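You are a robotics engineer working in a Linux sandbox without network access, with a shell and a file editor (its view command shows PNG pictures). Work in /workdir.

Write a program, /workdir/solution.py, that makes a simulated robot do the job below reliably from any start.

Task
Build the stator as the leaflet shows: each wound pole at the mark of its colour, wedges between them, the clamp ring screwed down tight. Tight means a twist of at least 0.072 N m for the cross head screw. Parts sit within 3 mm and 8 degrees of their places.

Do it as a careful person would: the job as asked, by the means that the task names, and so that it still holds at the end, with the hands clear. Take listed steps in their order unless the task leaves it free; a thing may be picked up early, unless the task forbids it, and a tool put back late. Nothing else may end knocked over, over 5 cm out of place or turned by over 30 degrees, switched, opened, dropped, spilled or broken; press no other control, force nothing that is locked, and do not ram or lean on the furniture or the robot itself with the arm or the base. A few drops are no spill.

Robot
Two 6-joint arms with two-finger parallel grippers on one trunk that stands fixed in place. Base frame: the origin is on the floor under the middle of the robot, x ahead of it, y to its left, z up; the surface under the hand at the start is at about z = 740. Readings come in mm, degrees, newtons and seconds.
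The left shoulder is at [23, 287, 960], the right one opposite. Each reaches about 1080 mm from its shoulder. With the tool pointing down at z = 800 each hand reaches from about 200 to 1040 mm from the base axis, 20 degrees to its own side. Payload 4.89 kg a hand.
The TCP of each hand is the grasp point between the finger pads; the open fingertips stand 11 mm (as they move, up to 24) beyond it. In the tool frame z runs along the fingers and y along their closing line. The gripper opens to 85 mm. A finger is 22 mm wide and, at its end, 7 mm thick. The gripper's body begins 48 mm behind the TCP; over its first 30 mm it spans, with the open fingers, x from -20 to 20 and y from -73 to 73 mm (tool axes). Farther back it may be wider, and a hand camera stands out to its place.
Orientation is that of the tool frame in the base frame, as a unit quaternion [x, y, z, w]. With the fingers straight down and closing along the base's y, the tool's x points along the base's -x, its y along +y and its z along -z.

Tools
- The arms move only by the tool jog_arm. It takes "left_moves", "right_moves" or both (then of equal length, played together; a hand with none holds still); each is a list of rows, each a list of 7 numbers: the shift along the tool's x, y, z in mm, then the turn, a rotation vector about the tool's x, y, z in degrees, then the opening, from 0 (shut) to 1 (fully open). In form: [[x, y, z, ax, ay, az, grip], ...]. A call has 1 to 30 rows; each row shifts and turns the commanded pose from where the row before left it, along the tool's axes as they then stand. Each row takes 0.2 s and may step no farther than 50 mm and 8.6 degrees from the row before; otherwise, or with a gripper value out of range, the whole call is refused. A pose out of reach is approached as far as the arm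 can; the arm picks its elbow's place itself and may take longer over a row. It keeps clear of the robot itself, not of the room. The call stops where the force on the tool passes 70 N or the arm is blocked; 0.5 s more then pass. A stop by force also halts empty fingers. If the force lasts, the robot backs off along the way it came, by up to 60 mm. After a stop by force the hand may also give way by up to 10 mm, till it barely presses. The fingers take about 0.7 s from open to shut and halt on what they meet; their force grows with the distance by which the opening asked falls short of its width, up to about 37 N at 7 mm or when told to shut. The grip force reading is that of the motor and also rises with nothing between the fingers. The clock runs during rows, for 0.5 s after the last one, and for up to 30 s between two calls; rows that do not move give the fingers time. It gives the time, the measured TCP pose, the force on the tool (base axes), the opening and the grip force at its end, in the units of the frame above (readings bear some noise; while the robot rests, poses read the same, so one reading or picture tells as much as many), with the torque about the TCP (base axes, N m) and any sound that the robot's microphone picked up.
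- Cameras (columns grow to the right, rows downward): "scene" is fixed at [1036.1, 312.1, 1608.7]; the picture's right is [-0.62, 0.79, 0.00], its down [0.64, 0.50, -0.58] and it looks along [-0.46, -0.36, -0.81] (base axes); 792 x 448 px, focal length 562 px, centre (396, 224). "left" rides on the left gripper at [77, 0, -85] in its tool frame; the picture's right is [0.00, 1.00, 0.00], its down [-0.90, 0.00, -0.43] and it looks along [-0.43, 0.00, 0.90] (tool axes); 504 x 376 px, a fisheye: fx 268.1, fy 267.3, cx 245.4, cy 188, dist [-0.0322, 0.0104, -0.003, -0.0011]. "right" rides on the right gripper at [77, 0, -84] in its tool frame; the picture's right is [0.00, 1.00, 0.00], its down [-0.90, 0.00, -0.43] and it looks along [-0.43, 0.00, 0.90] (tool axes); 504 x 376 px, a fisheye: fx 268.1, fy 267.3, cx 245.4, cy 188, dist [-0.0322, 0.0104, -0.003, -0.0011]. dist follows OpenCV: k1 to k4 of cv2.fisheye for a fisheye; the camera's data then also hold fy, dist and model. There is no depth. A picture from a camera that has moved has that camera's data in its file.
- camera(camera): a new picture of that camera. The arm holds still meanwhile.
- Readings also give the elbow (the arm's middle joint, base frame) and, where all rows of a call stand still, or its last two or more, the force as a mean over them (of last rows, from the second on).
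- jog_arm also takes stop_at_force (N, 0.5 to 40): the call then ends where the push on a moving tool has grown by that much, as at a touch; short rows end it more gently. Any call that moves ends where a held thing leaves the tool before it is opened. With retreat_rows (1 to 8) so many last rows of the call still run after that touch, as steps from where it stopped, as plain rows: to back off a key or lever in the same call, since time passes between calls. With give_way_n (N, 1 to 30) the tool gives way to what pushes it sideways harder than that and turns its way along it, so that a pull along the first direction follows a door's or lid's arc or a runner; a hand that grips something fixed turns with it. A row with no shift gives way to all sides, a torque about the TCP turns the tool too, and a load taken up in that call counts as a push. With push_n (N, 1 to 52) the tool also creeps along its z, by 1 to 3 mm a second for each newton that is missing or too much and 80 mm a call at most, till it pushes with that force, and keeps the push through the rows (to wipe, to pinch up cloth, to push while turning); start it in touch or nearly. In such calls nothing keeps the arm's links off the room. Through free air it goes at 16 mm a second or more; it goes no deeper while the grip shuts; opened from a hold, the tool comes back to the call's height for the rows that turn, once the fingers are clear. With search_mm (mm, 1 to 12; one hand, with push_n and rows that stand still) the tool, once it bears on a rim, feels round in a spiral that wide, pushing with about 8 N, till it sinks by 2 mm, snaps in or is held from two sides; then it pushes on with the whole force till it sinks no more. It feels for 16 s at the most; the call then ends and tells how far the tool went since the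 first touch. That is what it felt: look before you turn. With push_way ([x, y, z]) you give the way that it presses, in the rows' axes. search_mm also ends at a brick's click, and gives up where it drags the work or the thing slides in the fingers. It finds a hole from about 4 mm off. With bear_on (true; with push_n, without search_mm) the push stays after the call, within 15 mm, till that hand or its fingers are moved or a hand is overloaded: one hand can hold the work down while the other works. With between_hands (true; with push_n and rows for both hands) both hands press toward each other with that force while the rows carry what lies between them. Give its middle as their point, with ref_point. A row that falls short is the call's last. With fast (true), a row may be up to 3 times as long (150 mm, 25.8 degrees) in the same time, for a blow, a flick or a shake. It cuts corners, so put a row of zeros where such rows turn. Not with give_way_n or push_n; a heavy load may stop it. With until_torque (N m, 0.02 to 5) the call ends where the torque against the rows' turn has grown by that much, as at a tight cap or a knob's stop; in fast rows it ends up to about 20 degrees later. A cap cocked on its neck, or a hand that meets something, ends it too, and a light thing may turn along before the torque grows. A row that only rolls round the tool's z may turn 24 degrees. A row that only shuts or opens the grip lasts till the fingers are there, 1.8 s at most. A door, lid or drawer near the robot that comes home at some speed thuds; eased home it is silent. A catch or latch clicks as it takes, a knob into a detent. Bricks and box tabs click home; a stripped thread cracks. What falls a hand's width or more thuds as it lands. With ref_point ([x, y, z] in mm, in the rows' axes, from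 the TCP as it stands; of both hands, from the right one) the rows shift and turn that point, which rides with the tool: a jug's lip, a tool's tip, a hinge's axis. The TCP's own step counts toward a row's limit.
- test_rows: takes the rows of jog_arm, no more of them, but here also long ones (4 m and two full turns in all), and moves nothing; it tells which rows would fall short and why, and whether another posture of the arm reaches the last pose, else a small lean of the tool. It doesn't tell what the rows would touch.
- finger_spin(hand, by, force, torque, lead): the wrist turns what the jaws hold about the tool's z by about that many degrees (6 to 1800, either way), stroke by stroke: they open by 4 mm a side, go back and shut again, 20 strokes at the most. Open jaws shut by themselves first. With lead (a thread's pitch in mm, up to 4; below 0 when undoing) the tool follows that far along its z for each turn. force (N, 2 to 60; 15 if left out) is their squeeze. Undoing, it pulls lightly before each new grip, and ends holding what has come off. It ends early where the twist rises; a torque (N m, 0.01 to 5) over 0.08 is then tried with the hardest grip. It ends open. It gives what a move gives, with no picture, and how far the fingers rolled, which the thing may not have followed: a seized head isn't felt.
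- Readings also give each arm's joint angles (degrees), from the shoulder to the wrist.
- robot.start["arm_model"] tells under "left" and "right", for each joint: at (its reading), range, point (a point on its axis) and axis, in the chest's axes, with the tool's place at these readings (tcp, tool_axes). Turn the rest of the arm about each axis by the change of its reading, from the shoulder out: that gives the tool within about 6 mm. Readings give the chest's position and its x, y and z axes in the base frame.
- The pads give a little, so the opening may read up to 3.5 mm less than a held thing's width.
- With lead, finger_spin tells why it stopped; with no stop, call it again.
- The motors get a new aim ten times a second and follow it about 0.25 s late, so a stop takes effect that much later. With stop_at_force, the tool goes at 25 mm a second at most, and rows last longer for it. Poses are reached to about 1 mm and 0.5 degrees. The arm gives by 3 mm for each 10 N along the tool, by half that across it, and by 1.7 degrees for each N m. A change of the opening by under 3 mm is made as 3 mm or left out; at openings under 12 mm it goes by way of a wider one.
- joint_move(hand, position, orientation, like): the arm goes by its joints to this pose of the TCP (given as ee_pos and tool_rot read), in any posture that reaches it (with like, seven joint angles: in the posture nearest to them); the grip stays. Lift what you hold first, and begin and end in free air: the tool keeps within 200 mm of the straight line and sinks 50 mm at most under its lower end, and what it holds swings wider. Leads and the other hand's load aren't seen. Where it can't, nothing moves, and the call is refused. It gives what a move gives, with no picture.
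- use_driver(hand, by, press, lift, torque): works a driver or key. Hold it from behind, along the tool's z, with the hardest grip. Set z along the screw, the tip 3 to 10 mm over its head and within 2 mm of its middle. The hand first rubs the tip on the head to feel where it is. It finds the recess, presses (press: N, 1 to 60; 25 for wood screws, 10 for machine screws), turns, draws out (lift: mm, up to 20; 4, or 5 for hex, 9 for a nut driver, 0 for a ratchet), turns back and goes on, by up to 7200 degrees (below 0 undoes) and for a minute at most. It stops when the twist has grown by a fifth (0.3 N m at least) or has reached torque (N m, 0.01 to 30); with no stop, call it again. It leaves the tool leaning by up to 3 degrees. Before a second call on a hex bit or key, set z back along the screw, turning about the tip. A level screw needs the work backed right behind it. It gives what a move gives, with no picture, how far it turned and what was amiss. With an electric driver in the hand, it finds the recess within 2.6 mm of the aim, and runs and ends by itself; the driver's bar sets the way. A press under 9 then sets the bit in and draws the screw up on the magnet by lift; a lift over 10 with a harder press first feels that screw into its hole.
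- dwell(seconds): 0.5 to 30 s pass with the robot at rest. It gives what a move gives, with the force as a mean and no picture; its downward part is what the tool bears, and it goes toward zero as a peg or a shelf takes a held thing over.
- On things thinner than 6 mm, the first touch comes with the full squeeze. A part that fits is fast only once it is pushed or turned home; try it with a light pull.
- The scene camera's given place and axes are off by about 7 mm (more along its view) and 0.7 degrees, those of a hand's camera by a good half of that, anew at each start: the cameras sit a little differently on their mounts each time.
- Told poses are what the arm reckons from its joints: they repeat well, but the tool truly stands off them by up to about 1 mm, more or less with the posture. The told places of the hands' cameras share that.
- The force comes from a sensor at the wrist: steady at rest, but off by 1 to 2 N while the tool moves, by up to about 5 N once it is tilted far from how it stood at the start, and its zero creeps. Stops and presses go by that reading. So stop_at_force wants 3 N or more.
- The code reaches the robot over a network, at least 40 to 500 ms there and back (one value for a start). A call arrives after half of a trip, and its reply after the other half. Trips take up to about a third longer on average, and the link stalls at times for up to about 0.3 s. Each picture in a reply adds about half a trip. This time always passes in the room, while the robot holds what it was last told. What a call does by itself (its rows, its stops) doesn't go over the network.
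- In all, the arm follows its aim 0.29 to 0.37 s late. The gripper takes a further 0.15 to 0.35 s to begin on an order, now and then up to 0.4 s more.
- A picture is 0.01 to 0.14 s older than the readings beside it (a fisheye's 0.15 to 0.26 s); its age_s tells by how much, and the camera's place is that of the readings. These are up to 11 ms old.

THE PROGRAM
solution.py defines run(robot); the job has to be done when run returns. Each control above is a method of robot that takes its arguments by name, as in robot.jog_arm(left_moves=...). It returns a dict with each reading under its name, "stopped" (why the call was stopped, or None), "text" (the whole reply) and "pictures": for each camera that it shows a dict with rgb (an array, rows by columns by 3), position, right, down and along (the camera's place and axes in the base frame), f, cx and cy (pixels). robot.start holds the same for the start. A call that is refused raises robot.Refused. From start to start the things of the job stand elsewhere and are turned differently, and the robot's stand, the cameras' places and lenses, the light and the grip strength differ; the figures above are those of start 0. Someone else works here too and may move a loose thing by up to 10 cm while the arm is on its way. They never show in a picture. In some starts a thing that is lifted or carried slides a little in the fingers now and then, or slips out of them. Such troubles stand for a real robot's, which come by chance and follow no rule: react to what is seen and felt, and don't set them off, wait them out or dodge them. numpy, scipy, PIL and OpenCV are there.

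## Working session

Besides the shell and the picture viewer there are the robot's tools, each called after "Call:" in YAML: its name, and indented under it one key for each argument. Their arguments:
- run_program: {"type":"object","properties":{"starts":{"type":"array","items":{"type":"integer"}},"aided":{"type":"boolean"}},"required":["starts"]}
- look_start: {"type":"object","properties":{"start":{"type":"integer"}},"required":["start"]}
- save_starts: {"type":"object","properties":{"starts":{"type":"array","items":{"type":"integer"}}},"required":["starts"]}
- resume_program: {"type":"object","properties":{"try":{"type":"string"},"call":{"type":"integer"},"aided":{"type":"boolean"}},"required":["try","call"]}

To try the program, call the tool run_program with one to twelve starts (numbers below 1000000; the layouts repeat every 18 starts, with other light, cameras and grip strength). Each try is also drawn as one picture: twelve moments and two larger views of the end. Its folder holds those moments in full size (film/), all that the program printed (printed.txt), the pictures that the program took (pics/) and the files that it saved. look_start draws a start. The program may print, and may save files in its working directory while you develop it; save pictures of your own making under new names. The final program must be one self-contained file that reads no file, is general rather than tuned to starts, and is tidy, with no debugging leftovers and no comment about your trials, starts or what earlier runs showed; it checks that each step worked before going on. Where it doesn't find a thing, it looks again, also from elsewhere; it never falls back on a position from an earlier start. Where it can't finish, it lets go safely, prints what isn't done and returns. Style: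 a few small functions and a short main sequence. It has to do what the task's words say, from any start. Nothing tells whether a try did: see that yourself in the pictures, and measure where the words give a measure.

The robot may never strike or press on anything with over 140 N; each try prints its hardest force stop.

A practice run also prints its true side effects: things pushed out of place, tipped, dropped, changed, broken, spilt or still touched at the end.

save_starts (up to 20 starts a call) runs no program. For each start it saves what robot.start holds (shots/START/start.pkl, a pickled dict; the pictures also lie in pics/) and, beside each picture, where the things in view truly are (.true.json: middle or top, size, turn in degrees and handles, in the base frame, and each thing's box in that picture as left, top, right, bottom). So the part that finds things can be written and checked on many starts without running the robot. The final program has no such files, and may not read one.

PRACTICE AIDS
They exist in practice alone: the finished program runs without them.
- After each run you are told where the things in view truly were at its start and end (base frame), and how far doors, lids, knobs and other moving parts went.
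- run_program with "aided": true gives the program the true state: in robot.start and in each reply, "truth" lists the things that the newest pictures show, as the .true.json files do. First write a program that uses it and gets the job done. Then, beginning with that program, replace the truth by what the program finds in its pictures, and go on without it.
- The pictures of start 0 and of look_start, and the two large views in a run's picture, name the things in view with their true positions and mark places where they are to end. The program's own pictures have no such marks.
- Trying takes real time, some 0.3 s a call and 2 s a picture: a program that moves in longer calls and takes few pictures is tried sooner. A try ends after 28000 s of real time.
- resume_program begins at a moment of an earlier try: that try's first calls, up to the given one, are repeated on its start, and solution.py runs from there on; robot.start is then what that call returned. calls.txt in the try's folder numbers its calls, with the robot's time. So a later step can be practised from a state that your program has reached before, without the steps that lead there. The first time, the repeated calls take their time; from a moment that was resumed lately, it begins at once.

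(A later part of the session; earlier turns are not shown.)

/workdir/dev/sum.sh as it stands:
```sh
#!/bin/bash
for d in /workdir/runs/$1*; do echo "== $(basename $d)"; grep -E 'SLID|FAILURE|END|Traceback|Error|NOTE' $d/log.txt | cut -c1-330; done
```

Call:
run_program:
  starts: [6000,6003,6004,6007,6008,6009]
  aided: true

```text
start 6000: the program ran to its end; ended at 1898 s after 1142 calls; force stops 0; side effects: none; picture: runs/049_start6000/film.png
truly, at the start (base frame, mm): insulating disc middle [926.0, 74.0, 749.0], turned 135.0 degrees; red wound pole middle [703.0, -10.0, 768.0], turned 17.0 degrees; yellow wound pole middle [801.0, 149.0, 768.0], turned -11.0 degrees; blue wound pole middle [824.0, 250.0, 768.0], turned -1.0 degrees; red wound pole middle [792.0, 59.0, 768.0], turned 5.0 degrees; yellow wound pole middle [733.0, 69.0, 768.0], turned 56.0 degrees; blue wound pole middle [738.0, 220.0, 768.0], turned 7.0 degrees; slot wedge middle [745.0, -250.0, 771.0], turned 0.0 degrees; slot wedge middle [745.0, -300.0, 771.0], turned 0.0 degrees; slot wedge middle [745.0, -350.0, 771.0], turned 0.0 degrees; slot wedge middle [795.0, -250.0, 771.0], turned 0.0 degrees; slot wedge middle [795.0, -300.0, 771.0], turned 0.0 degrees; slot wedge middle [795.0, -350.0, 771.0], turned 0.0 degrees; clamp ring middle [942.0, -298.0, 745.0], turned -24.0 degrees; cross head screw middle [675.0, -244.0, 753.0], turned -90.0 degrees; cross head screw middle [675.0, -280.0, 753.0], turned -90.0 degrees
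truly, at the end (base frame, mm): insulating disc middle [865.0, -90.0, 757.0], turned 135.0 degrees; red wound pole middle [865.0, -48.0, 778.0], turned 90.0 degrees; yellow wound pole middle [902.0, -111.0, 778.0], turned -30.0 degrees; blue wound pole middle [901.0, -69.0, 778.0], turned 29.0 degrees; red wound pole middle [865.0, -132.0, 778.0], turned -90.0 degrees; yellow wound pole middle [829.0, -69.0, 778.0], turned 150.0 degrees; blue wound pole middle [829.0, -111.0, 778.0], turned -151.0 degrees; slot wedge middle [887.0, -128.0, 777.0], turned -60.0 degrees; slot wedge middle [843.0, -128.0, 777.0], turned -122.0 degrees; slot wedge middle [821.0, -90.0, 777.0], turned 180.0 degrees; slot wedge middle [887.0, -52.0, 777.0], turned 61.0 degrees; slot wedge middle [909.0, -90.0, 777.0], turned -1.0 degrees; slot wedge middle [844.0, -53.0, 777.0], turned 120.0 degrees; clamp ring middle [861.0, -82.0, 793.0], turned 30.0 degrees; cross head screw middle [827.0, -24.0, 789.0], turned -163.0 degrees; cross head screw middle [941.0, -90.0, 789.0], turned -167.0 degrees
Looking again: the fingers did not get round the blue pole.
The stator is built and its screws are tight.

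start 6003: the program ran to its end; ended at 4894 s after 2508 calls; force stops 0; side effects: none; picture: runs/049_start6003/film.png
truly, at the start (base frame, mm): insulating disc middle [941.0, 81.0, 749.0], turned -81.0 degrees; red wound pole middle [710.0, 2.0, 768.0], turned -28.0 degrees; yellow wound pole middle [697.0, 119.0, 768.0], turned 31.0 degrees; blue wound pole middle [815.0, 110.0, 768.0], turned -9.0 degrees; red wound pole middle [846.0, 42.0, 768.0], turned 8.0 degrees; yellow wound pole middle [692.0, 62.0, 768.0], turned 0.0 degrees; blue wound pole middle [843.0, 256.0, 768.0], turned -6.0 degrees; slot wedge middle [745.0, -250.0, 771.0], turned 0.0 degrees; slot wedge middle [745.0, -300.0, 771.0], turned 0.0 degrees; slot wedge middle [745.0, -350.0, 771.0], turned 0.0 degrees; slot wedge middle [795.0, -250.0, 771.0], turned 0.0 degrees; slot wedge middle [795.0, -300.0, 771.0], turned 0.0 degrees; slot wedge middle [795.0, -350.0, 771.0], turned 0.0 degrees; clamp ring middle [940.0, -287.0, 745.0], turned -28.0 degrees; cross head screw middle [675.0, -244.0, 753.0], turned -90.0 degrees; cross head screw middle [675.0, -280.0, 753.0], turned -90.0 degrees
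truly, at the end (base frame, mm): insulating disc middle [865.0, -90.0, 757.0], turned -84.0 degrees; red wound pole middle [865.0, -133.0, 778.0], turned -91.0 degrees; yellow wound pole middle [829.0, -69.0, 778.0], turned 150.0 degrees; blue wound pole middle [828.0, -111.0, 778.0], turned -150.0 degrees; red wound pole middle [865.0, -47.0, 778.0], turned 90.0 degrees; yellow wound pole middle [902.0, -111.0, 778.0], turned -31.0 degrees; blue wound pole middle [901.0, -69.0, 778.0], turned 29.0 degrees; slot wedge middle [843.0, -128.0, 777.0], turned -121.0 degrees; slot wedge middle [821.0, -90.0, 777.0], turned 177.0 degrees; slot wedge middle [888.0, -52.0, 777.0], turned 60.0 degrees; slot wedge middle [887.0, -128.0, 777.0], turned -62.0 degrees; slot wedge middle [843.0, -51.0, 777.0], turned 123.0 degrees; slot wedge middle [909.0, -90.0, 777.0], turned 1.0 degrees; clamp ring middle [860.0, -83.0, 793.0], turned 30.0 degrees
Looking again: the screw slipped out of the fingers.
Looking again: the right arm was stopped on its way.
Looking again: no hand can take the screw where it is needed.
Looking again: no hand can take the screw where it is needed.
Looking again: a screw was not found.
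Looking again: a screw was not found.
Looking again: a screw was not found.
Looking again: a screw was not found.
Looking again: a screw was not found.
Looking again: the screw is not where it was.
Looking again: a screw was not found.
Looking again: a screw was not found.
Looking again: a screw was not found.
Looking again: a screw was not found.
Looking again: a screw was not found.
Looking again: a screw was not found.
Looking again: a screw was not found.
Looking again: no hand can take the screw where it is needed.
Looking again: a screw was not found.
Looking again: a screw was not found.
Looking again: no hand can take the screw where it is needed.
Looking again: a screw was not found.
Looking again: a screw was not found.
Looking again: a screw was not found.
Looking again: a screw was not found.
Looking again: a screw was not found.
Looking again: a screw was not found.
Looking again: no hand can take the screw where it is needed.
Looking again: a screw was not found.
Looking again: a screw was not found.
Stopped, as too many tries failed. Not done: screw (1 to put in), screw (3 to tighten).

start 6004: the program ran to its end; ended at 2218 s after 1094 calls; force stops 0; side effects: none; picture: runs/049_start6004/film.png
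truly, at the start (base frame, mm): insulating disc middle [822.0, -206.0, 749.0], turned -178.0 degrees; red wound pole middle [695.0, 35.0, 768.0], turned -104.0 degrees; yellow wound pole middle [861.0, -85.0, 768.0], turned -84.0 degrees; blue wound pole middle [839.0, 47.0, 768.0], turned 175.0 degrees; red wound pole middle [791.0, -20.0, 768.0], turned 137.0 degrees; yellow wound pole middle [892.0, 24.0, 768.0], turned -99.0 degrees; blue wound pole middle [988.0, 36.0, 768.0], turned -122.0 degrees; slot wedge middle [500.0, 5.0, 771.0], turned -90.0 degrees; slot wedge middle [450.0, 5.0, 771.0], turned -90.0 degrees; slot wedge middle [400.0, 5.0, 771.0], turned -90.0 degrees; slot wedge middle [500.0, -45.0, 771.0], turned -90.0 degrees; slot wedge middle [450.0, -45.0, 771.0], turned -90.0 degrees; slot wedge middle [400.0, -45.0, 771.0], turned -90.0 degrees; clamp ring middle [460.0, -191.0, 745.0], turned -119.0 degrees; cross head screw middle [506.0, 75.0, 753.0], turned 180.0 degrees; cross head screw middle [470.0, 75.0, 753.0], turned 180.0 degrees
truly, at the end (base frame, mm): insulating disc middle [660.0, -115.0, 757.0], turned -178.0 degrees; red wound pole middle [618.0, -115.0, 778.0], turned -179.0 degrees; yellow wound pole middle [681.0, -79.0, 778.0], turned 61.0 degrees; blue wound pole middle [639.0, -79.0, 778.0], turned 120.0 degrees; red wound pole middle [703.0, -115.0, 778.0], turned 1.0 degrees; yellow wound pole middle [639.0, -152.0, 778.0], turned -121.0 degrees; blue wound pole middle [681.0, -152.0, 778.0], turned -60.0 degrees; slot wedge middle [699.0, -94.0, 777.0], turned 30.0 degrees; slot wedge middle [661.0, -71.0, 777.0], turned 91.0 degrees; slot wedge middle [660.0, -159.0, 777.0], turned -90.0 degrees; slot wedge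 middle [622.0, -137.0, 777.0], turned -150.0 degrees; slot wedge middle [697.0, -137.0, 777.0], turned -30.0 degrees; slot wedge middle [622.0, -94.0, 777.0], turned 150.0 degrees; clamp ring middle [668.0, -111.0, 793.0], turned -60.0 degrees; cross head screw middle [594.0, -77.0, 789.0], turned 39.0 degrees
Looking again: the yellow pole slipped out of the fingers.
Looking again: the yellow pole slipped out of the fingers.
Looking again: the yellow pole slipped out of the fingers.
Looking again: the wedge slipped out of the fingers.
The stator is built and its screws are tight.

start 6007: the program ran to its end; ended at 1921 s after 901 calls; force stops 0; side effects: none; picture: runs/049_start6007/film.png
truly, at the start (base frame, mm): insulating disc middle [837.0, -196.0, 749.0], turned -156.0 degrees; red wound pole middle [701.0, 44.0, 768.0], turned -85.0 degrees; yellow wound pole middle [810.0, -72.0, 768.0], turned -97.0 degrees; blue wound pole middle [941.0, -73.0, 768.0], turned -70.0 degrees; red wound pole middle [693.0, 98.0, 768.0], turned -78.0 degrees; yellow wound pole middle [885.0, -78.0, 768.0], turned -79.0 degrees; blue wound pole middle [861.0, -7.0, 768.0], turned -130.0 degrees; slot wedge middle [500.0, 5.0, 771.0], turned -90.0 degrees; slot wedge middle [450.0, 5.0, 771.0], turned -90.0 degrees; slot wedge middle [400.0, 5.0, 771.0], turned -90.0 degrees; slot wedge middle [500.0, -45.0, 771.0], turned -90.0 degrees; slot wedge middle [450.0, -45.0, 771.0], turned -90.0 degrees; slot wedge middle [400.0, -45.0, 771.0], turned -90.0 degrees; clamp ring middle [456.0, -197.0, 745.0], turned -110.0 degrees; cross head screw middle [506.0, 75.0, 753.0], turned 180.0 degrees; cross head screw middle [470.0, 75.0, 753.0],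 turned 180.0 degrees
truly, at the end (base frame, mm): insulating disc middle [660.0, -114.0, 757.0], turned -155.0 degrees; red wound pole middle [619.0, -115.0, 778.0], turned 180.0 degrees; yellow wound pole middle [639.0, -151.0, 778.0], turned -120.0 degrees; blue wound pole middle [681.0, -151.0, 778.0], turned -59.0 degrees; red wound pole middle [703.0, -115.0, 778.0], turned 0.0 degrees; yellow wound pole middle [682.0, -78.0, 778.0], turned 60.0 degrees; blue wound pole middle [639.0, -79.0, 778.0], turned 120.0 degrees; slot wedge middle [622.0, -138.0, 777.0], turned -150.0 degrees; slot wedge middle [660.0, -71.0, 777.0], turned 90.0 degrees; slot wedge middle [698.0, -93.0, 777.0], turned 30.0 degrees; slot wedge middle [660.0, -159.0, 777.0], turned -90.0 degrees; slot wedge middle [698.0, -137.0, 777.0], turned -30.0 degrees; slot wedge middle [622.0, -93.0, 777.0], turned 150.0 degrees; clamp ring middle [667.0, -110.0, 793.0], turned -60.0 degrees
Looking again: the driver slipped out of the fingers.
The stator is built and its screws are tight.

start 6008: the program ran to its end; ended at 828 s after 528 calls; force stops 0; side effects: none; picture: runs/049_start6008/film.png
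truly, at the start (base frame, mm): insulating disc middle [905.0, -214.0, 749.0], turned 87.0 degrees; red wound pole middle [792.0, -36.0, 768.0], turned -102.0 degrees; yellow wound pole middle [854.0, 13.0, 768.0], turned -101.0 degrees; blue wound pole middle [1051.0, -140.0, 768.0], turned -76.0 degrees; red wound pole middle [741.0, 55.0, 768.0], turned -94.0 degrees; yellow wound pole middle [861.0, -77.0, 768.0], turned -119.0 degrees; blue wound pole middle [995.0, 29.0, 768.0], turned -112.0 degrees; slot wedge middle [550.0, -45.0, 771.0], turned -90.0 degrees; slot wedge middle [500.0, -45.0, 771.0], turned -90.0 degrees; slot wedge middle [450.0, -45.0, 771.0], turned -90.0 degrees; slot wedge middle [550.0, -95.0, 771.0], turned -90.0 degrees; slot wedge middle [500.0, -95.0, 771.0], turned -90.0 degrees; slot wedge middle [450.0, -95.0, 771.0], turned -90.0 degrees; clamp ring middle [502.0, -243.0, 745.0], turned -128.0 degrees; cross head screw middle [556.0, 25.0, 753.0], turned 180.0 degrees; cross head screw middle [520.0, 25.0, 753.0], turned 180.0 degrees
truly, at the end (base frame, mm): insulating disc middle [710.0, -165.0, 757.0], turned 88.0 degrees; red wound pole middle [668.0, -165.0, 778.0], turned 180.0 degrees; yellow wound pole middle [731.0, -128.0, 778.0], turned 60.0 degrees; blue wound pole middle [689.0, -128.0, 778.0], turned 120.0 degrees; red wound pole middle [752.0, -165.0, 778.0], turned -1.0 degrees; yellow wound pole middle [689.0, -202.0, 778.0], turned -121.0 degrees; blue wound pole middle [731.0, -201.0, 778.0], turned -61.0 degrees; slot wedge middle [672.0, -188.0, 777.0], turned -150.0 degrees; slot wedge middle [748.0, -187.0, 777.0], turned -30.0 degrees; slot wedge middle [672.0, -143.0, 777.0], turned 151.0 degrees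; slot wedge middle [711.0, -209.0, 777.0], turned -91.0 degrees; slot wedge middle [748.0, -143.0, 777.0], turned 30.0 degrees; slot wedge middle [711.0, -121.0, 777.0], turned 90.0 degrees; clamp ring middle [711.0, -174.0, 793.0], turned 180.0 degrees; cross head screw middle [710.0, -241.0, 794.0], turned 66.0 degrees
The stator is built and its screws are tight.

start 6009: the program ran to its end; ended at 1609 s after 896 calls; force stops 0; side effects: none; picture: runs/049_start6009/film.png
truly, at the start (base frame, mm): insulating disc middle [833.0, -225.0, 749.0], turned 164.0 degrees; red wound pole middle [817.0, -115.0, 768.0], turned -18.0 degrees; yellow wound pole middle [873.0, -123.0, 768.0], turned -105.0 degrees; blue wound pole middle [949.0, -128.0, 768.0], turned -137.0 degrees; red wound pole middle [806.0, -33.0, 768.0], turned -67.0 degrees; yellow wound pole middle [844.0, 37.0, 768.0], turned -20.0 degrees; blue wound pole middle [994.0, -58.0, 768.0], turned -92.0 degrees; slot wedge middle [500.0, -44.0, 771.0], turned -90.0 degrees; slot wedge middle [450.0, -44.0, 771.0], turned -90.0 degrees; slot wedge middle [400.0, -44.0, 771.0], turned -90.0 degrees; slot wedge middle [500.0, -94.0, 771.0], turned -90.0 degrees; slot wedge middle [450.0, -94.0, 771.0], turned -90.0 degrees; slot wedge middle [400.0, -94.0, 771.0], turned -90.0 degrees; clamp ring middle [452.0, -231.0, 745.0], turned -161.0 degrees; cross head screw middle [506.0, 25.0, 753.0], turned -180.0 degrees; cross head screw middle [470.0, 25.0, 753.0], turned -180.0 degrees
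truly, at the end (base frame, mm): insulating disc middle [660.0, -165.0, 757.0], turned 164.0 degrees; red wound pole middle [703.0, -165.0, 778.0], turned 0.0 degrees; yellow wound pole middle [639.0, -201.0, 778.0], turned -120.0 degrees; blue wound pole middle [682.0, -201.0, 778.0], turned -60.0 degrees; red wound pole middle [619.0, -165.0, 778.0], turned -180.0 degrees; yellow wound pole middle [681.0, -128.0, 778.0], turned 60.0 degrees; blue wound pole middle [639.0, -128.0, 778.0], turned 120.0 degrees; slot wedge middle [622.0, -186.0, 777.0], turned -150.0 degrees; slot wedge middle [698.0, -143.0, 777.0], turned 30.0 degrees; slot wedge middle [622.0, -143.0, 777.0], turned 151.0 degrees; slot wedge middle [660.0, -209.0, 777.0], turned -89.0 degrees; slot wedge middle [699.0, -187.0, 777.0], turned -30.0 degrees; slot wedge middle [660.0, -121.0, 777.0], turned 90.0 degrees; clamp ring middle [660.0, -174.0, 793.0], turned -180.0 degrees; cross head screw middle [660.0, -241.0, 789.0], turned 76.0 degrees; cross head screw middle [594.0, -127.0, 789.0], turned 88.0 degrees
The stator is built and its screws are tight.
```

```bash
cd /workdir; dev/sum.sh 049 | cut -c1-220
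```

```text
== 049_start6000
[97 196s] SLID red pole lower/jog tool [-0.1, -2.5, 0.0] base [0.1, -2.5, -0.0] tilt 0 -> 0 at [866.0, -48.0, 814.0] w 12.1
[181 356s] FAILURE the fingers did not get round the blue pole
[1142 1898s] END 323 MB
== 049_start6003
[406 706s] FAILURE the screw slipped out of the fingers
[407 707s] FAILURE the right arm was stopped on its way
[497 881s] FAILURE no hand can take the screw where it is needed
[569 1029s] FAILURE no hand can take the screw where it is needed
[660 1210s] FAILURE a screw was not found
[739 1368s] FAILURE a screw was not found
[820 1528s] FAILURE a screw was not found
[911 1710s] FAILURE a screw was not found
[990 1867s] FAILURE a screw was not found
[1019 1925s] FAILURE the screw is not where it was
[1110 2102s] FAILURE a screw was not found
[1199 2283s] FAILURE a screw was not found
[1269 2420s] FAILURE a screw was not found
[1359 2599s] FAILURE a screw was not found
[1438 2754s] FAILURE a screw was not found
[1517 2912s] FAILURE a screw was not found
[1596 3067s] FAILURE a screw was not found
[1622 3118s] FAILURE no hand can take the screw where it is needed
[1701 3278s] FAILURE a screw was not found
[1780 3432s] FAILURE a screw was not found
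[1806 3482s] FAILURE no hand can take the screw where it is needed
[1885 3645s] FAILURE a screw was not found
[1974 3821s] FAILURE a screw was not found
[2049 3973s] FAILURE a screw was not found
[2128 4130s] FAILURE a screw was not found
[2219 4311s] FAILURE a screw was not found
[2307 4489s] FAILURE a screw was not found
[2336 4543s] FAILURE no hand can take the screw where it is needed
[2427 4724s] FAILURE a screw was not found
[2506 4885s] FAILURE a screw was not found
[2506 4885s] FAILURE too many tries failed
[2508 4894s] END 313 MB
== 049_start6004
[113 221s] FAILURE the yellow pole slipped out of the fingers
[150 332s] SLID yellow pole travel/jog tool [-107.6, 62.3, 94.6] base [124.3, 12.6, -93.7] tilt 0 -> 90 at [799.0, -127.0, 756.0] w 0.0
[150 332s] FAILURE the yellow pole slipped out of the fingers
[245 609s] SLID yellow pole travel/jog tool [-73.0, 51.3, 29.4] base [30.6, 51.2, -72.6] tilt 90 -> 90 at [636.0, 130.0, 756.0] w 0.0
[245 609s] FAILURE the yellow pole slipped out of the fingers
[321 778s] SLID blue pole travel/jog tool [0.3, -0.7, 3.8] base [-0.1, 0.8, -3.8] tilt 0 -> 0 at [638.0, -78.0, 846.0] w 12.1
[453 996s] FAILURE the wedge slipped out of the fingers
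[492 1092s] SLID wedge lower/jog tool [0.6, -0.4, 2.4] base [0.7, -0.3, -2.4] tilt 0 -> 0 at [698.0, -92.0, 794.0] w 13.9
[1094 2218s] END 327 MB
== 049_start6007
[151 325s] SLID blue pole set_in/jog tool [-0.9, -0.6, 2.6] base [1.0, -0.1, -2.6] tilt 0 -> 1 at [640.0, -77.0, 820.0] w 12.0
[183 404s] NOTE seen slid blue pole [-0.5, 2.9, -0.7, 2.9, -0.0, 0.0]
[328 676s] NOTE seen slid wedge [0.5, -0.7, -3.2, 1.3, -0.0, 0.0]
[436 869s] FAILURE the driver slipped out of the fingers
[901 1921s] END 302 MB
== 049_start6008
[47 104s] NOTE seen slid disc [0.8, -1.8, 2.3, 0.8, 0.4, -0.0]
[344 569s] NOTE seen slid wedge [-1.2, 0.0, -2.1, 0.0, -0.0, -0.0]
[365 600s] NOTE seen slid clamp ring [-1.3, 0.7, 1.2, -2.2, -1.3, 0.0]
[528 828s] END 305 MB
== 049_start6009
[203 383s] SLID blue pole travel/jog tool [-1.5, 1.9, 1.0] base [-0.3, -2.4, -1.0] tilt 0 -> 0 at [638.0, -129.0, 848.0] w 11.9
[896 1609s] END 305 MB
```

```bash
cd /workdir; n=$(grep -n 'STATE driver' runs/049_start6008/log.txt | cut -d: -f1); tail -n +$n runs/049_start6008/log.txt | cut -c1-260 | head -90
```

```text
[445 706s] STATE driver
[446 708s]   mv fingers/jog r 1  [776.2, -127.2, 857.1] F [0.0, -0.6, -0.4] Mz -0.05 w 59.9  
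[447 709s]   mv travel/jog r 2  [776.1, -127.3, 930.1] F [-0.2, 0.0, -1.0] Mz -0.04 w 59.9  
[448 712s]   mv travel/jog r 10  [961.0, -231.0, 960.8] F [0.1, -3.2, -1.1] Mz 0.35 w 59.9  
[449 712s] FIT use_driver/approach driver pic [52] 0.36->0.45 d [-5.4, -0.4, 0.0, 0.0, 0.0, 0.0] at [998.2, -230.3, 746.0] 0 
[450 712s] FIT use_driver/find_stand driver's stand pic [53] 0.09->0.40 d [0.8, 4.7, 0.0, 0.0, 0.0, 0.0] at [999.0, -225.6, 740.0] 0 
[451 713s]   mv take/jog r 1  [973.3, -229.5, 943.2] F [-0.3, -3.2, 0.1] Mz 0.37 w 59.9  
[452 716s]   mv take/jog r 9 {'stop_at_force': 5} [989.9, -230.3, 925.2] F [-0.4, -3.2, -0.3] Mz 0.36 w 59.9  
[453 718s]   mv fingers/jog r 1  [989.6, -230.3, 925.4] F [-0.4, -3.1, 2.1] Mz 0.34 w 33.7  
[454 720s]   mv take/jog r 9  [990.7, -230.4, 1005.0] F [0.1, -3.1, -1.6] Mz 0.32 w 33.7  
[455 720s] FIT see_held/see_held driver pic [54] 0.33->0.55 d [-2.3, -1.1, 0.1, 2.7, -1.4, 0.0] at [1000.5, -224.1, 825.8] 0 
[455 720s] FIT see_held/see_held driver pic [54] 0.48->0.55 d [-2.6, 0.0, 0.2, 0.0, -1.5, -0.0] at [1000.5, -224.1, 825.9] 0 
[455 720s] TIP [114.9, 6.7, 137.9] axis [2.7, -1.3] pad [-2.0, 1.5, 175.0]
[456 725s]   mv travel/jog r 19  [778.4, -133.8, 998.7] F [-1.8, -0.2, -0.6] Mz -0.26 w 34.0  
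[457 725s] FIT see_held/see_held driver pic [55] 0.54->0.62 d [-0.3, 0.8, -0.2, 0.0, 0.1, 0.0] at [777.1, -128.3, 819.1] 117 
[457 725s] FIT see_held/see_held driver pic [55] 0.61->0.62 d [-0.3, 0.0, -0.2, -0.0, 0.1, -0.0] at [777.1, -128.3, 819.1] 117 
[457 725s] TIP [115.4, 7.5, 137.6] axis [2.7, -1.2] pad [-1.7, 0.7, 175.2]
[457 725s] FIT drive_screw/seeming_shift clamp ring pic [55] 0.49->0.50 d [-0.2, -0.4, 0.0, 0.0, 0.0, 0.0] at [710.7, -166.1, 788.0] 0 | true clamp rin d[0.3, 0.5, 0.0] yaw 180.0 tilt 0 z [788.0, 798.0]
[458 727s]   mv set_tip/jog r 1  [778.1, -133.7, 985.7] F [-2.5, 0.0, 0.5] Mz -0.31 w 33.7  
[459 729s]   mv lower/jog r 18 {'stop_at_force': 3} [778.5, -133.3, 980.4] F [-2.4, 0.0, 0.1] Mz -0.29 w 34.0 stopped in row 9 (right hand): the force on the tool changed by as much as was asked; the commanded pose now l 
[460 733s]   mv turn_screw/jog r 24 {'push_n': 10, 'until_torque': 0.5} [770.3, -131.4, 979.2] F [-0.4, -3.2, -0.9] Mz 0.29 w 33.7 stopped in row 13 (right hand): the torque grew by the amount asked; the commanded pose is now the measured on 
[461 734s]   mv turn_screw/jog r 1  [770.5, -131.4, 979.2] F [-0.7, -2.4, 0.3] Mz 0.26 w 33.7  
[461 734s] STROKE tip [-0.6, 0.6, -2.2] -> [1.3, -3.1, -3.3] held False
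[462 734s]   mv swing_back/jog r 1  [771.1, -131.5, 998.2] F [-0.6, -3.1, -1.4] Mz 0.21 w 33.7  
[463 737s]   mv swing_back/jog r 11  [778.9, -133.3, 995.2] F [-2.5, -0.4, 0.3] Mz -0.34 w 33.7  
[464 737s] FIT see_held/see_held driver pic [56] 0.32->0.61 d [-0.4, -0.1, -0.5, 1.6, -0.7, -0.0] at [772.6, -127.5, 815.2] 117 
[464 737s] FIT see_held/see_held driver pic [56] 0.52->0.61 d [-0.5, -0.0, -0.5, 0.0, -0.7, -0.0] at [772.5, -127.5, 815.2] 117 
[464 737s] TIP [117.4, 3.9, 136.7] axis [1.6, -0.7] pad [-1.3, 1.0, 175.7]
[465 738s]   mv set_tip/jog r 1  [777.5, -133.3, 986.3] F [-2.1, 0.1, 0.2] Mz -0.27 w 33.7  
[466 739s]   mv set_tip/jog r 1  [778.6, -133.6, 985.7] F [-2.3, -0.4, -0.1] Mz -0.32 w 33.7  
[467 740s]   mv set_tip/jog r 1  [778.6, -133.5, 985.5] F [-2.1, 0.1, 0.2] Mz -0.29 w 33.7  
[468 741s]   mv set_tip/jog r 1  [777.6, -133.3, 986.2] F [-2.0, 0.1, 0.3] Mz -0.28 w 33.7  
[469 744s]   mv lower/jog r 18 {'stop_at_force': 3} [777.2, -132.6, 979.8] F [-2.2, 0.2, -0.3] Mz -0.32 w 33.7 stopped in row 10 (right hand): the force on the tool changed by as much as was asked; the commanded pose now  
[470 744s]   mv turn_screw/jog r 2 {'push_n': 10, 'until_torque': 0.5} [776.7, -134.0, 979.1] F [-4.3, 0.6, 11.3] Mz -0.31 w 33.7  
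[471 746s]   mv turn_screw/jog r 2 {'push_n': 10, 'until_torque': 0.5} [774.6, -134.2, 979.0] F [-1.9, -1.4, 8.5] Mz -0.16 w 33.7  
[472 747s]   mv turn_screw/jog r 2 {'push_n': 10, 'until_torque': 0.5} [773.6, -132.1, 979.0] F [-2.4, -2.0, 6.8] Mz -0.08 w 33.7  
[473 748s]   mv turn_screw/jog r 3 {'push_n': 10, 'until_torque': 0.5} [772.7, -131.0, 979.0] F [-1.0, -1.8, 5.9] Mz 0.1 w 33.7  
[474 749s]   mv turn_screw/jog r 1  [772.7, -131.8, 978.9] F [-1.8, -1.9, 7.4] Mz 0.02 w 33.7  
[474 749s] STROKE tip [-0.9, 0.8, -3.3] -> [1.3, 0.7, -4.2] held False
[475 750s]   mv swing_back/jog r 1  [772.9, -132.0, 994.4] F [-1.1, -2.6, -0.9] Mz 0.02 w 33.7  
[476 752s]   mv swing_back/jog r 8  [778.8, -133.3, 995.8] F [-1.9, -0.1, -0.1] Mz -0.28 w 33.3  
[477 752s] FIT see_held/see_held driver pic [57] 0.42->0.61 d [0.2, 0.9, 0.6, 0.1, 0.0, -0.0] at [774.7, -127.7, 816.3] 118 
[477 752s] FIT see_held/see_held driver pic [57] 0.55->0.61 d [0.2, -0.0, 0.6, 0.0, -0.0, 0.0] at [774.7, -127.7, 816.3] 118 
[477 752s] TIP [117.3, 3.5, 136.0] axis [1.2, -0.4] pad [-1.5, 0.2, 175.1]
[478 754s]   mv travel/jog r 4  [646.6, -131.6, 998.2] F [-1.7, 0.0, -0.3] Mz -0.27 w 33.3  
[479 754s] FIT see_held/see_held driver pic [58] 0.59->0.65 d [-0.6, -0.9, -0.1, 0.5, 0.3, 0.0] at [645.3, -129.2, 818.6] 111 
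[479 754s] FIT see_held/see_held driver pic [58] 0.61->0.65 d [-0.6, 0.0, -0.1, 0.0, 0.3, -0.0] at [645.3, -129.2, 818.6] 111 
[479 754s] TIP [118.4, 4.1, 135.0] axis [1.7, -0.1] pad [-1.0, 1.1, 175.2]
[479 754s] FIT drive_screw/seeming_shift clamp ring pic [58] 0.54->0.56 d [0.5, -0.5, 0.0, 0.0, 0.0, 0.0] at [711.4, -166.2, 788.0] 0 | true clamp rin d[-0.4, 0.7, 0.0] yaw 180.0 tilt 0 z [788.0, 798.0]
[480 755s]   mv set_tip/jog r 1  [646.7, -133.9, 985.7] F [-2.2, -0.3, 0.3] Mz -0.29 w 33.3  
[481 758s]   mv lower/jog r 18 {'stop_at_force': 3} [646.2, -133.5, 980.1] F [-2.2, -0.1, 0.9] Mz -0.25 w 33.3 stopped in row 9 (right hand): the force on the tool changed by as much as was asked; the commanded pose now l 
[482 762s]   mv turn_screw/jog r 24 {'push_n': 10, 'until_torque': 0.5} [640.9, -127.9, 978.8] F [0.0, -3.1, -0.2] Mz 0.29 w 32.9 stopped in row 13 (right hand): the torque grew by the amount asked; the commanded pose is now the measured on 
[483 763s]   mv turn_screw/jog r 1  [640.9, -128.8, 978.8] F [-0.8, -2.7, 0.6] Mz 0.27 w 32.9  
[483 763s] STROKE tip [-1.1, 0.2, -2.5] -> [2.7, -0.7, -3.7] held (116.0, [785.0, 803.0], [-1.7, 1.1])
[484 764s]   mv swing_back/jog r 1  [640.8, -128.5, 998.3] F [-1.0, -3.1, -1.0] Mz 0.25 w 32.9  
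[485 767s]   mv swing_back/jog r 11  [646.5, -134.1, 994.5] F [-2.3, -0.2, 0.3] Mz -0.32 w 32.9  
[486 767s] FIT see_held/see_held driver pic [59] 0.42->0.65 d [0.7, -0.0, -0.1, 1.0, 1.6, 0.0] at [644.4, -133.1, 815.0] 111 
[486 767s] FIT see_held/see_held driver pic [59] 0.53->0.65 d [0.7, -0.0, -0.1, 0.0, 1.6, 0.0] at [644.4, -133.1, 815.0] 111 
[486 767s] TIP [121.7, 1.9, 131.9] axis [1.0, 1.6] pad [-1.9, 1.3, 175.1]
[487 768s]   mv set_tip/jog r 1  [646.7, -134.2, 985.8] F [-1.8, -0.1, -0.1] Mz -0.26 w 32.9  
[488 771s]   mv lower/jog r 18 {'stop_at_force': 3} [646.7, -133.7, 979.3] F [-2.4, 0.2, 0.3] Mz -0.32 w 32.9 stopped in row 9 (right hand): the force on the tool changed by as much as was asked; the commanded pose now l 
[489 772s]   mv turn_screw/jog r 2 {'push_n': 10, 'until_torque': 0.5} [644.8, -134.5, 978.8] F [-3.1, -0.7, 8.2] Mz -0.26 w 32.9  
[490 773s]   mv turn_screw/jog r 2 {'push_n': 10, 'until_torque': 0.5} [643.0, -133.3, 978.7] F [-3.4, -1.0, 5.8] Mz -0.21 w 32.9  
[491 774s]   mv turn_screw/jog r 3 {'push_n': 10, 'until_torque': 0.5} [642.2, -133.2, 978.6] F [-2.0, -1.9, 8.3] Mz -0.03 w 32.9  
[492 775s]   mv turn_screw/jog r 2 {'push_n': 10, 'until_torque': 0.5} [640.1, -131.8, 978.5] F [-2.0, -2.0, 6.9] Mz 0.14 w 32.9  
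[493 776s]   mv turn_screw/jog r 1  [640.5, -132.3, 978.4] F [-2.2, -1.3, 7.8] Mz 0.07 w 32.9  
[493 776s] STROKE tip [-1.0, 0.5, -3.1] -> [0.7, 0.5, -4.0] held (60.0, [785.0, 803.0], [-1.7, 1.1])
[494 777s]   mv swing_back/jog r 1  [641.4, -132.5, 993.6] F [-0.7, -2.3, -1.0] Mz 0.07 w 32.9  
[495 779s]   mv swing_back/jog r 8  [646.6, -134.6, 995.5] F [-2.0, -0.2, -0.5] Mz -0.3 w 32.9  
[496 779s] FIT see_held/see_held driver pic [60] 0.49->0.62 d [-0.4, 0.3, 0.1, 0.4, 0.2, 0.0] at [643.8, -129.5, 816.2] 112 
[496 779s] FIT see_held/see_held driver pic [60] 0.60->0.62 d [-0.7, -0.0, 0.1, -0.0, 0.1, 0.0] at [643.8, -129.6, 816.3] 112 
[496 779s] TIP [121.0, 2.2, 132.4] axis [1.0, 1.3] pad [-1.5, 1.0, 175.0]
[497 781s]   mv travel/jog r 4  [710.9, -248.3, 998.0] F [-2.4, -0.2, 0.0] Mz -0.32 w 32.9  
[498 781s] FIT see_held/see_held driver pic [61] 0.54->0.58 d [0.2, 0.4, -0.4, 0.0, -0.1, -0.0] at [710.4, -242.2, 818.3] 100 
[498 781s] FIT see_held/see_held driver pic [61] 0.56->0.58 d [0.2, 0.0, -0.4, 0.0, -0.1, 0.0] at [710.4, -242.2, 818.3] 100 
[498 781s] TIP [121.0, 2.7, 133.0] axis [1.1, 1.2] pad [-1.8, 0.6, 175.4]
[498 781s] FIT drive_screw/seeming_shift clamp ring pic [61] 0.54->0.58 d [-0.7, -0.8, 0.0, 0.0, 0.0, 0.0] at [710.2, -166.5, 788.0] 0 | true clamp rin d[0.8, 0.9, 0.0] yaw 180.0 tilt 0 z [788.0, 798.0]
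[499 782s]   mv set_tip/jog r 1  [710.4, -247.5, 985.6] F [-1.8, -1.3, 0.0] Mz -0.25 w 32.9  
[500 783s]   mv set_tip/jog r 1  [709.6, -249.6, 986.1] F [-2.1, -0.6, -0.3] Mz -0.3 w 32.9  
[501 784s]   mv set_tip/jog r 1  [709.6, -248.2, 985.7] F [-2.5, -1.0, -0.8] Mz -0.35 w 32.9  
[502 785s]   mv set_tip/jog r 1  [709.6, -248.2, 985.7] F [-2.5, -0.8, -0.6] Mz -0.34 w 32.9  
[503 786s]   mv set_tip/jog r 1  [709.5, -249.2, 985.6] F [-2.2, -0.8, -0.5] Mz -0.3 w 32.9  
[504 788s]   mv lower/jog r 17 {'stop_at_force': 3} [709.5, -249.6, 979.8] F [-2.6, 0.0, 0.8] Mz -0.29 w 32.9 stopped in row 8 (right hand): the force on the tool changed by as much as was asked; the commanded pose now l 
[505 792s]   mv turn_screw/jog r 24 {'push_n': 10, 'until_torque': 0.5} [704.4, -243.6, 978.9] F [-0.5, -4.0, -2.3] Mz 0.32 w 32.9 stopped in row 12 (right hand): the torque grew by the amount asked; the commanded pose is now the measured on 
[506 792s]   mv turn_screw/jog r 1  [704.6, -244.6, 978.9] F [0.0, -2.8, 0.2] Mz 0.32 w 32.9  
[506 792s] STROKE tip [-0.7, -0.2, -2.9] -> [4.1, -0.1, -3.7] held (116.0, [785.0, 803.0], [-0.1, 1.5])
[507 793s]   mv swing_back/jog r 1  [704.7, -244.2, 998.1] F [-0.2, -3.1, -1.7] Mz 0.26 w 32.9  
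[508 796s]   mv swing_back/jog r 10  [710.7, -248.1, 995.2] F [-1.7, -0.3, -0.5] Mz -0.26 w 32.9  
[509 796s] FIT see_held/see_held driver pic [62] 0.34->0.58 d [-1.0, 0.5, 0.3, 0.9, 1.0, 0.0] at [707.1, -246.2, 815.9] 101 
[509 796s] FIT see_held/see_held driver pic [62] 0.49->0.58 d [-0.9, 0.0, 0.3, 0.0, 1.0, -0.0] at [707.0, -246.2, 815.9] 101 
```

```bash
cd /workdir; n=$(grep -n 'STATE screw' runs/049_start6003/log.txt | head -3 | tail -1| cut -d: -f1); grep -nE 'STATE screw|SEAT screw|PLAN screw|FAILURE|FALLEN' runs/049_start6003/log.txt | cut -c1-220 | head -50; grep -n -B8 -A8 'screw slipped' runs/049_start6003/log.txt | cut -c1-260
```

```text
471:[346 623s] STATE screw
472:[346 623s] PLAN screw [672.0, -244.0, 744.0] ('right', 0.0, [827.0, -157.0, 785.0], [4.0, 523.0, 782.0, -0.0, 0.0, 26.0])
473:[346 623s] PLAN screw [672.0, -244.0, 744.0] ('right', 0.0, [827.0, -157.0, 785.0], [4.0, 523.0, 782.0, -0.0, 0.0, 26.0])
478:[350 628s] PLAN screw [675.0, -245.0, 744.0] ('right', 0.0, [827.0, -157.0, 785.0], [4.0, 526.0, 782.0, -0.0, 0.0, 26.0])
500:[370 655s] SEAT screw ([0.1, 0.6, 0.0], 0, [785.0, 803.0])
501:[370 655s] STATE screw
502:[370 655s] PLAN screw [671.0, -281.0, 744.0] ('right', 0.0, [828.0, -25.0, 785.0], [1.0, 513.0, 782.0, -0.0, 0.0, 29.0])
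503:[370 655s] PLAN screw [671.0, -281.0, 744.0] ('right', 0.0, [828.0, -25.0, 785.0], [1.0, 513.0, 782.0, -0.0, 0.0, 29.0])
508:[374 659s] PLAN screw [676.0, -281.0, 744.0] ('right', 0.0, [828.0, -25.0, 785.0], [0.0, 517.0, 782.0, -0.0, 0.0, 30.0])
529:[393 686s] SEAT screw ([-0.8, 0.9, 0.0], 0, [785.0, 803.0])
530:[393 686s] STATE screw
531:[393 686s] PLAN screw [674.0, -315.0, 744.0] ('right', 15.0, [941.0, -92.0, 785.0], [-6.0, 452.0, 784.0, -12.0, 9.0, 35.0])
532:[393 686s] PLAN screw [674.0, -315.0, 744.0] ('right', 15.0, [941.0, -92.0, 785.0], [-6.0, 452.0, 784.0, -12.0, 9.0, 35.0])
537:[397 691s] PLAN screw [675.0, -317.0, 744.0] ('right', 15.0, [941.0, -92.0, 785.0], [-6.0, 452.0, 784.0, -12.0, 9.0, 35.0])
548:[406 706s] FAILURE the screw slipped out of the fingers
550:[407 707s] FAILURE the right arm was stopped on its way
569:[432 751s] FALLEN screw pics [52, 53, 54] guess [751.0, -299.0, 753.0] 0.11 [740.2, -306.4, 749.0] head 0.0 tilt 0.0  2s
576:[441 770s] FALLEN screw pics [55, 56, 57] guess [749.0, -350.0, 753.0] 0.12 [742.6, -352.0, 749.0] head 0.0 tilt 0.0  1s
583:[450 787s] FALLEN screw pics [58, 59, 60] guess [798.0, -296.0, 753.0] 0.11 [792.1, -302.6, 749.0] head 0.0 tilt 0.0  1s
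590:[459 806s] FALLEN screw pics [61, 62, 63] guess [799.0, -350.0, 753.0] 0.11 [792.8, -352.0, 749.0] head 0.0 tilt 0.0  2s
597:[468 823s] FALLEN screw pics [64, 65, 66] guess [745.0, -249.0, 753.0] 0.14 [741.7, -253.6, 749.0] head 0.0 tilt 0.0  2s
604:[477 841s] FALLEN screw pics [67, 68, 69] guess [791.0, -253.0, 753.0] 0.12 [793.9, -250.8, 749.0] head 0.0 tilt 0.0  2s
611:[486 860s] FALLEN screw pics [70, 71, 72] guess [1150.0, -392.0, 749.0] 0.09 [1149.0, -387.3, 743.8] head 103.0 tilt 80.0  2s
620:[497 881s] FALLEN screw pics [73, 74, 75] guess [686.0, -483.0, 749.0] 0.37 [696.1, -486.1, 743.8] head -180.0 tilt 80.0  2s
622:[497 881s] STATE screw
623:[497 881s] PLAN screw [705.0, -486.0, 742.0] None
624:[497 881s] FAILURE no hand can take the screw where it is needed
643:[522 933s] FALLEN screw pics [82, 83, 84] guess [750.0, -297.0, 753.0] 0.13 [739.3, -295.4, 749.0] head 0.0 tilt 0.0  2s
650:[531 951s] FALLEN screw pics [85, 86, 87] guess [750.0, -349.0, 753.0] 0.13 [740.5, -356.8, 749.0] head 0.0 tilt 0.0  2s
657:[540 970s] FALLEN screw pics [88, 89, 90] guess [797.0, -296.0, 753.0] 0.14 [791.9, -302.0, 749.0] head 0.0 tilt 0.0  2s
666:[551 992s] FALLEN screw pics [91, 92, 93] guess [797.0, -245.0, 753.0] 0.12 [793.6, -251.3, 749.0] head 0.0 tilt 0.0  1s
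673:[560 1010s] FALLEN screw pics [94, 95, 96] guess [799.0, -348.0, 753.0] 0.12 [792.4, -353.2, 749.0] head 0.0 tilt 0.0  2s
680:[569 1029s] FALLEN screw pics [97, 98, 99] guess [711.0, -473.0, 749.0] 0.36 [708.9, -481.4, 743.8] head -168.0 tilt 80.0  2s
682:[569 1029s] STATE screw
683:[569 1029s] PLAN screw [717.0, -480.0, 742.0] None
684:[569 1029s] FAILURE no hand can take the screw where it is needed
701:[594 1079s] FALLEN screw pics [106, 107, 108] guess [843.0, -208.0, 749.0] 0.05 [833.3, -196.4, 767.2] head 94.0 tilt 80.0  2s
709:[604 1098s] FALLEN screw pics [109, 110, 111] guess [739.0, -247.0, 753.0] 0.16 [742.0, -252.2, 749.0] head 0.0 tilt 0.0  2s
718:[615 1119s] FALLEN screw pics [112, 113, 114] guess [739.0, -346.0, 753.0] 0.13 [742.9, -351.8, 749.0] head 0.0 tilt 0.0  1s
725:[624 1137s] FALLEN screw pics [115, 116, 117] guess [789.0, -246.0, 753.0] 0.12 [796.7, -244.9, 743.8] head -1.0 tilt 80.0  2s
732:[633 1155s] FALLEN screw pics [118, 119, 120] guess [741.0, -295.0, 753.0] 0.11 [744.6, -301.7, 749.0] head 0.0 tilt 0.0  2s
739:[642 1173s] FALLEN screw pics [121, 122, 123] guess [789.0, -296.0, 753.0] 0.13 [792.0, -302.0, 749.0] head 0.0 tilt 0.0  2s
746:[651 1192s] FALLEN screw pics [124, 125, 126] guess [788.0, -355.0, 753.0] 0.11 [792.2, -351.8, 749.0] head 0.0 tilt 0.0  2s
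753:[660 1210s] FALLEN screw pics [127, 128, 129] guess [1148.0, -397.0, 749.0] 0.09 [1147.4, -406.5, 743.8] head 112.0 tilt 80.0  2s
755:[660 1210s] STATE screw
756:[660 1210s] FAILURE a screw was not found
775:[685 1261s] FALLEN screw pics [136, 137, 138] guess [744.0, -249.0, 753.0] 0.14 [741.1, -251.4, 749.0] head 0.0 tilt 0.0  2s
782:[694 1280s] FALLEN screw pics [139, 140, 141] guess [750.0, -301.0, 753.0] 0.12 [739.8, -306.3, 749.0] head 0.0 tilt 0.0  1s
789:[703 1297s] FALLEN screw pics [142, 143, 144] guess [798.0, -298.0, 753.0] 0.13 [792.0, -302.6, 749.0] head 0.0 tilt 0.0  1s
796:[712 1315s] FALLEN screw pics [145, 146, 147] guess [749.0, -351.0, 753.0] 0.13 [742.8, -352.7, 749.0] head 0.0 tilt 0.0  1s
540-[400 696s]   mv fingers/jog r 1  [675.4, -316.4, 785.2] F [0.8, 0.2, 0.7] Mz 0.0 w 8.4  
541-[401 698s]   mv take/jog r 3  [675.3, -316.4, 809.8] F [1.0, 0.4, 0.5] Mz -0.02 w 8.4  
542-[402 699s]   mv travel/jog r 2  [674.9, -316.8, 860.6] F [0.7, 0.2, 0.1] Mz -0.01 w 8.4  
543-[403 702s]   mv travel/jog r 10  [941.3, -89.8, 860.8] F [1.0, -0.2, 0.1] Mz 0.02 w 8.8  
544-[404 702s] FIT see_held/see_held screw pic [45] 0.32->0.44 d [1.0, -1.0, -0.0, -0.0, 0.0, -0.0] at [942.1, -90.6, 819.6] 0 
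545-[404 702s] FIT set_in/seeming_shift clamp ring pic [45] 0.54->0.69 d [-1.3, 0.3, -0.0, 0.0, 0.0, 0.0] at [864.1, -90.7, 788.0] 90 | true clamp rin d[-12.5, 7.8, 0.0] yaw 30.0 tilt 0 z [788.0, 798.0]
546-[405 703s]   mv set_in/jog r 1  [939.4, -91.0, 843.7] F [1.3, -0.4, 0.7] Mz 0.02 w 8.8  
547-[406 706s]   mv lower/jog r 11 {'stop_at_force': 4} [939.3, -91.1, 827.4] F [-1.3, -0.3, 3.9] Mz 0.0 w 0.0 stopped in row 11 (right hand): the force on the tool changed by as much as was asked; the commanded pose now  
548:[406 706s] FAILURE the screw slipped out of the fingers
549-[407 707s]   mv travel/jog r 3  [939.2, -91.0, 904.3] F [1.1, -0.2, 0.6] Mz 0.0 w 0.0 stopped in row 3 (right hand): the held thing left the tool; the commanded pose is now the measured one 
550-[407 707s] FAILURE the right arm was stopped on its way
551-[408 708s]   mv travel/jog r 1  [938.9, -91.4, 929.3] F [0.9, 0.2, 0.0] Mz -0.01 w 0.0  
552-[409 712s]   mv travel/jog r 20  [349.1, -399.2, 1148.8] F [0.3, -0.1, 0.2] Mz -0.03 w 0.0  
553-[410 717s]   mv travel/jog l 18  [869.9, 98.6, 1078.2] F [-0.8, 0.5, 0.9] Mz 0.0 w 0.0  
554-[412 718s]   mv travel/jog l 4  [719.5, 100.8, 1080.6] F [-0.3, -0.2, 1.3] Mz 0.02 w 0.0  
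555-[414 721s]   mv travel/jog l 6  [500.0, 99.1, 1080.1] F [-0.4, 0.5, 1.4] Mz 0.01 w 0.0  
556-[416 724s]   mv travel/jog l 11  [351.2, 400.5, 1150.5] F [-0.4, 0.2, 1.6] Mz 0.02 w 0.0  
```

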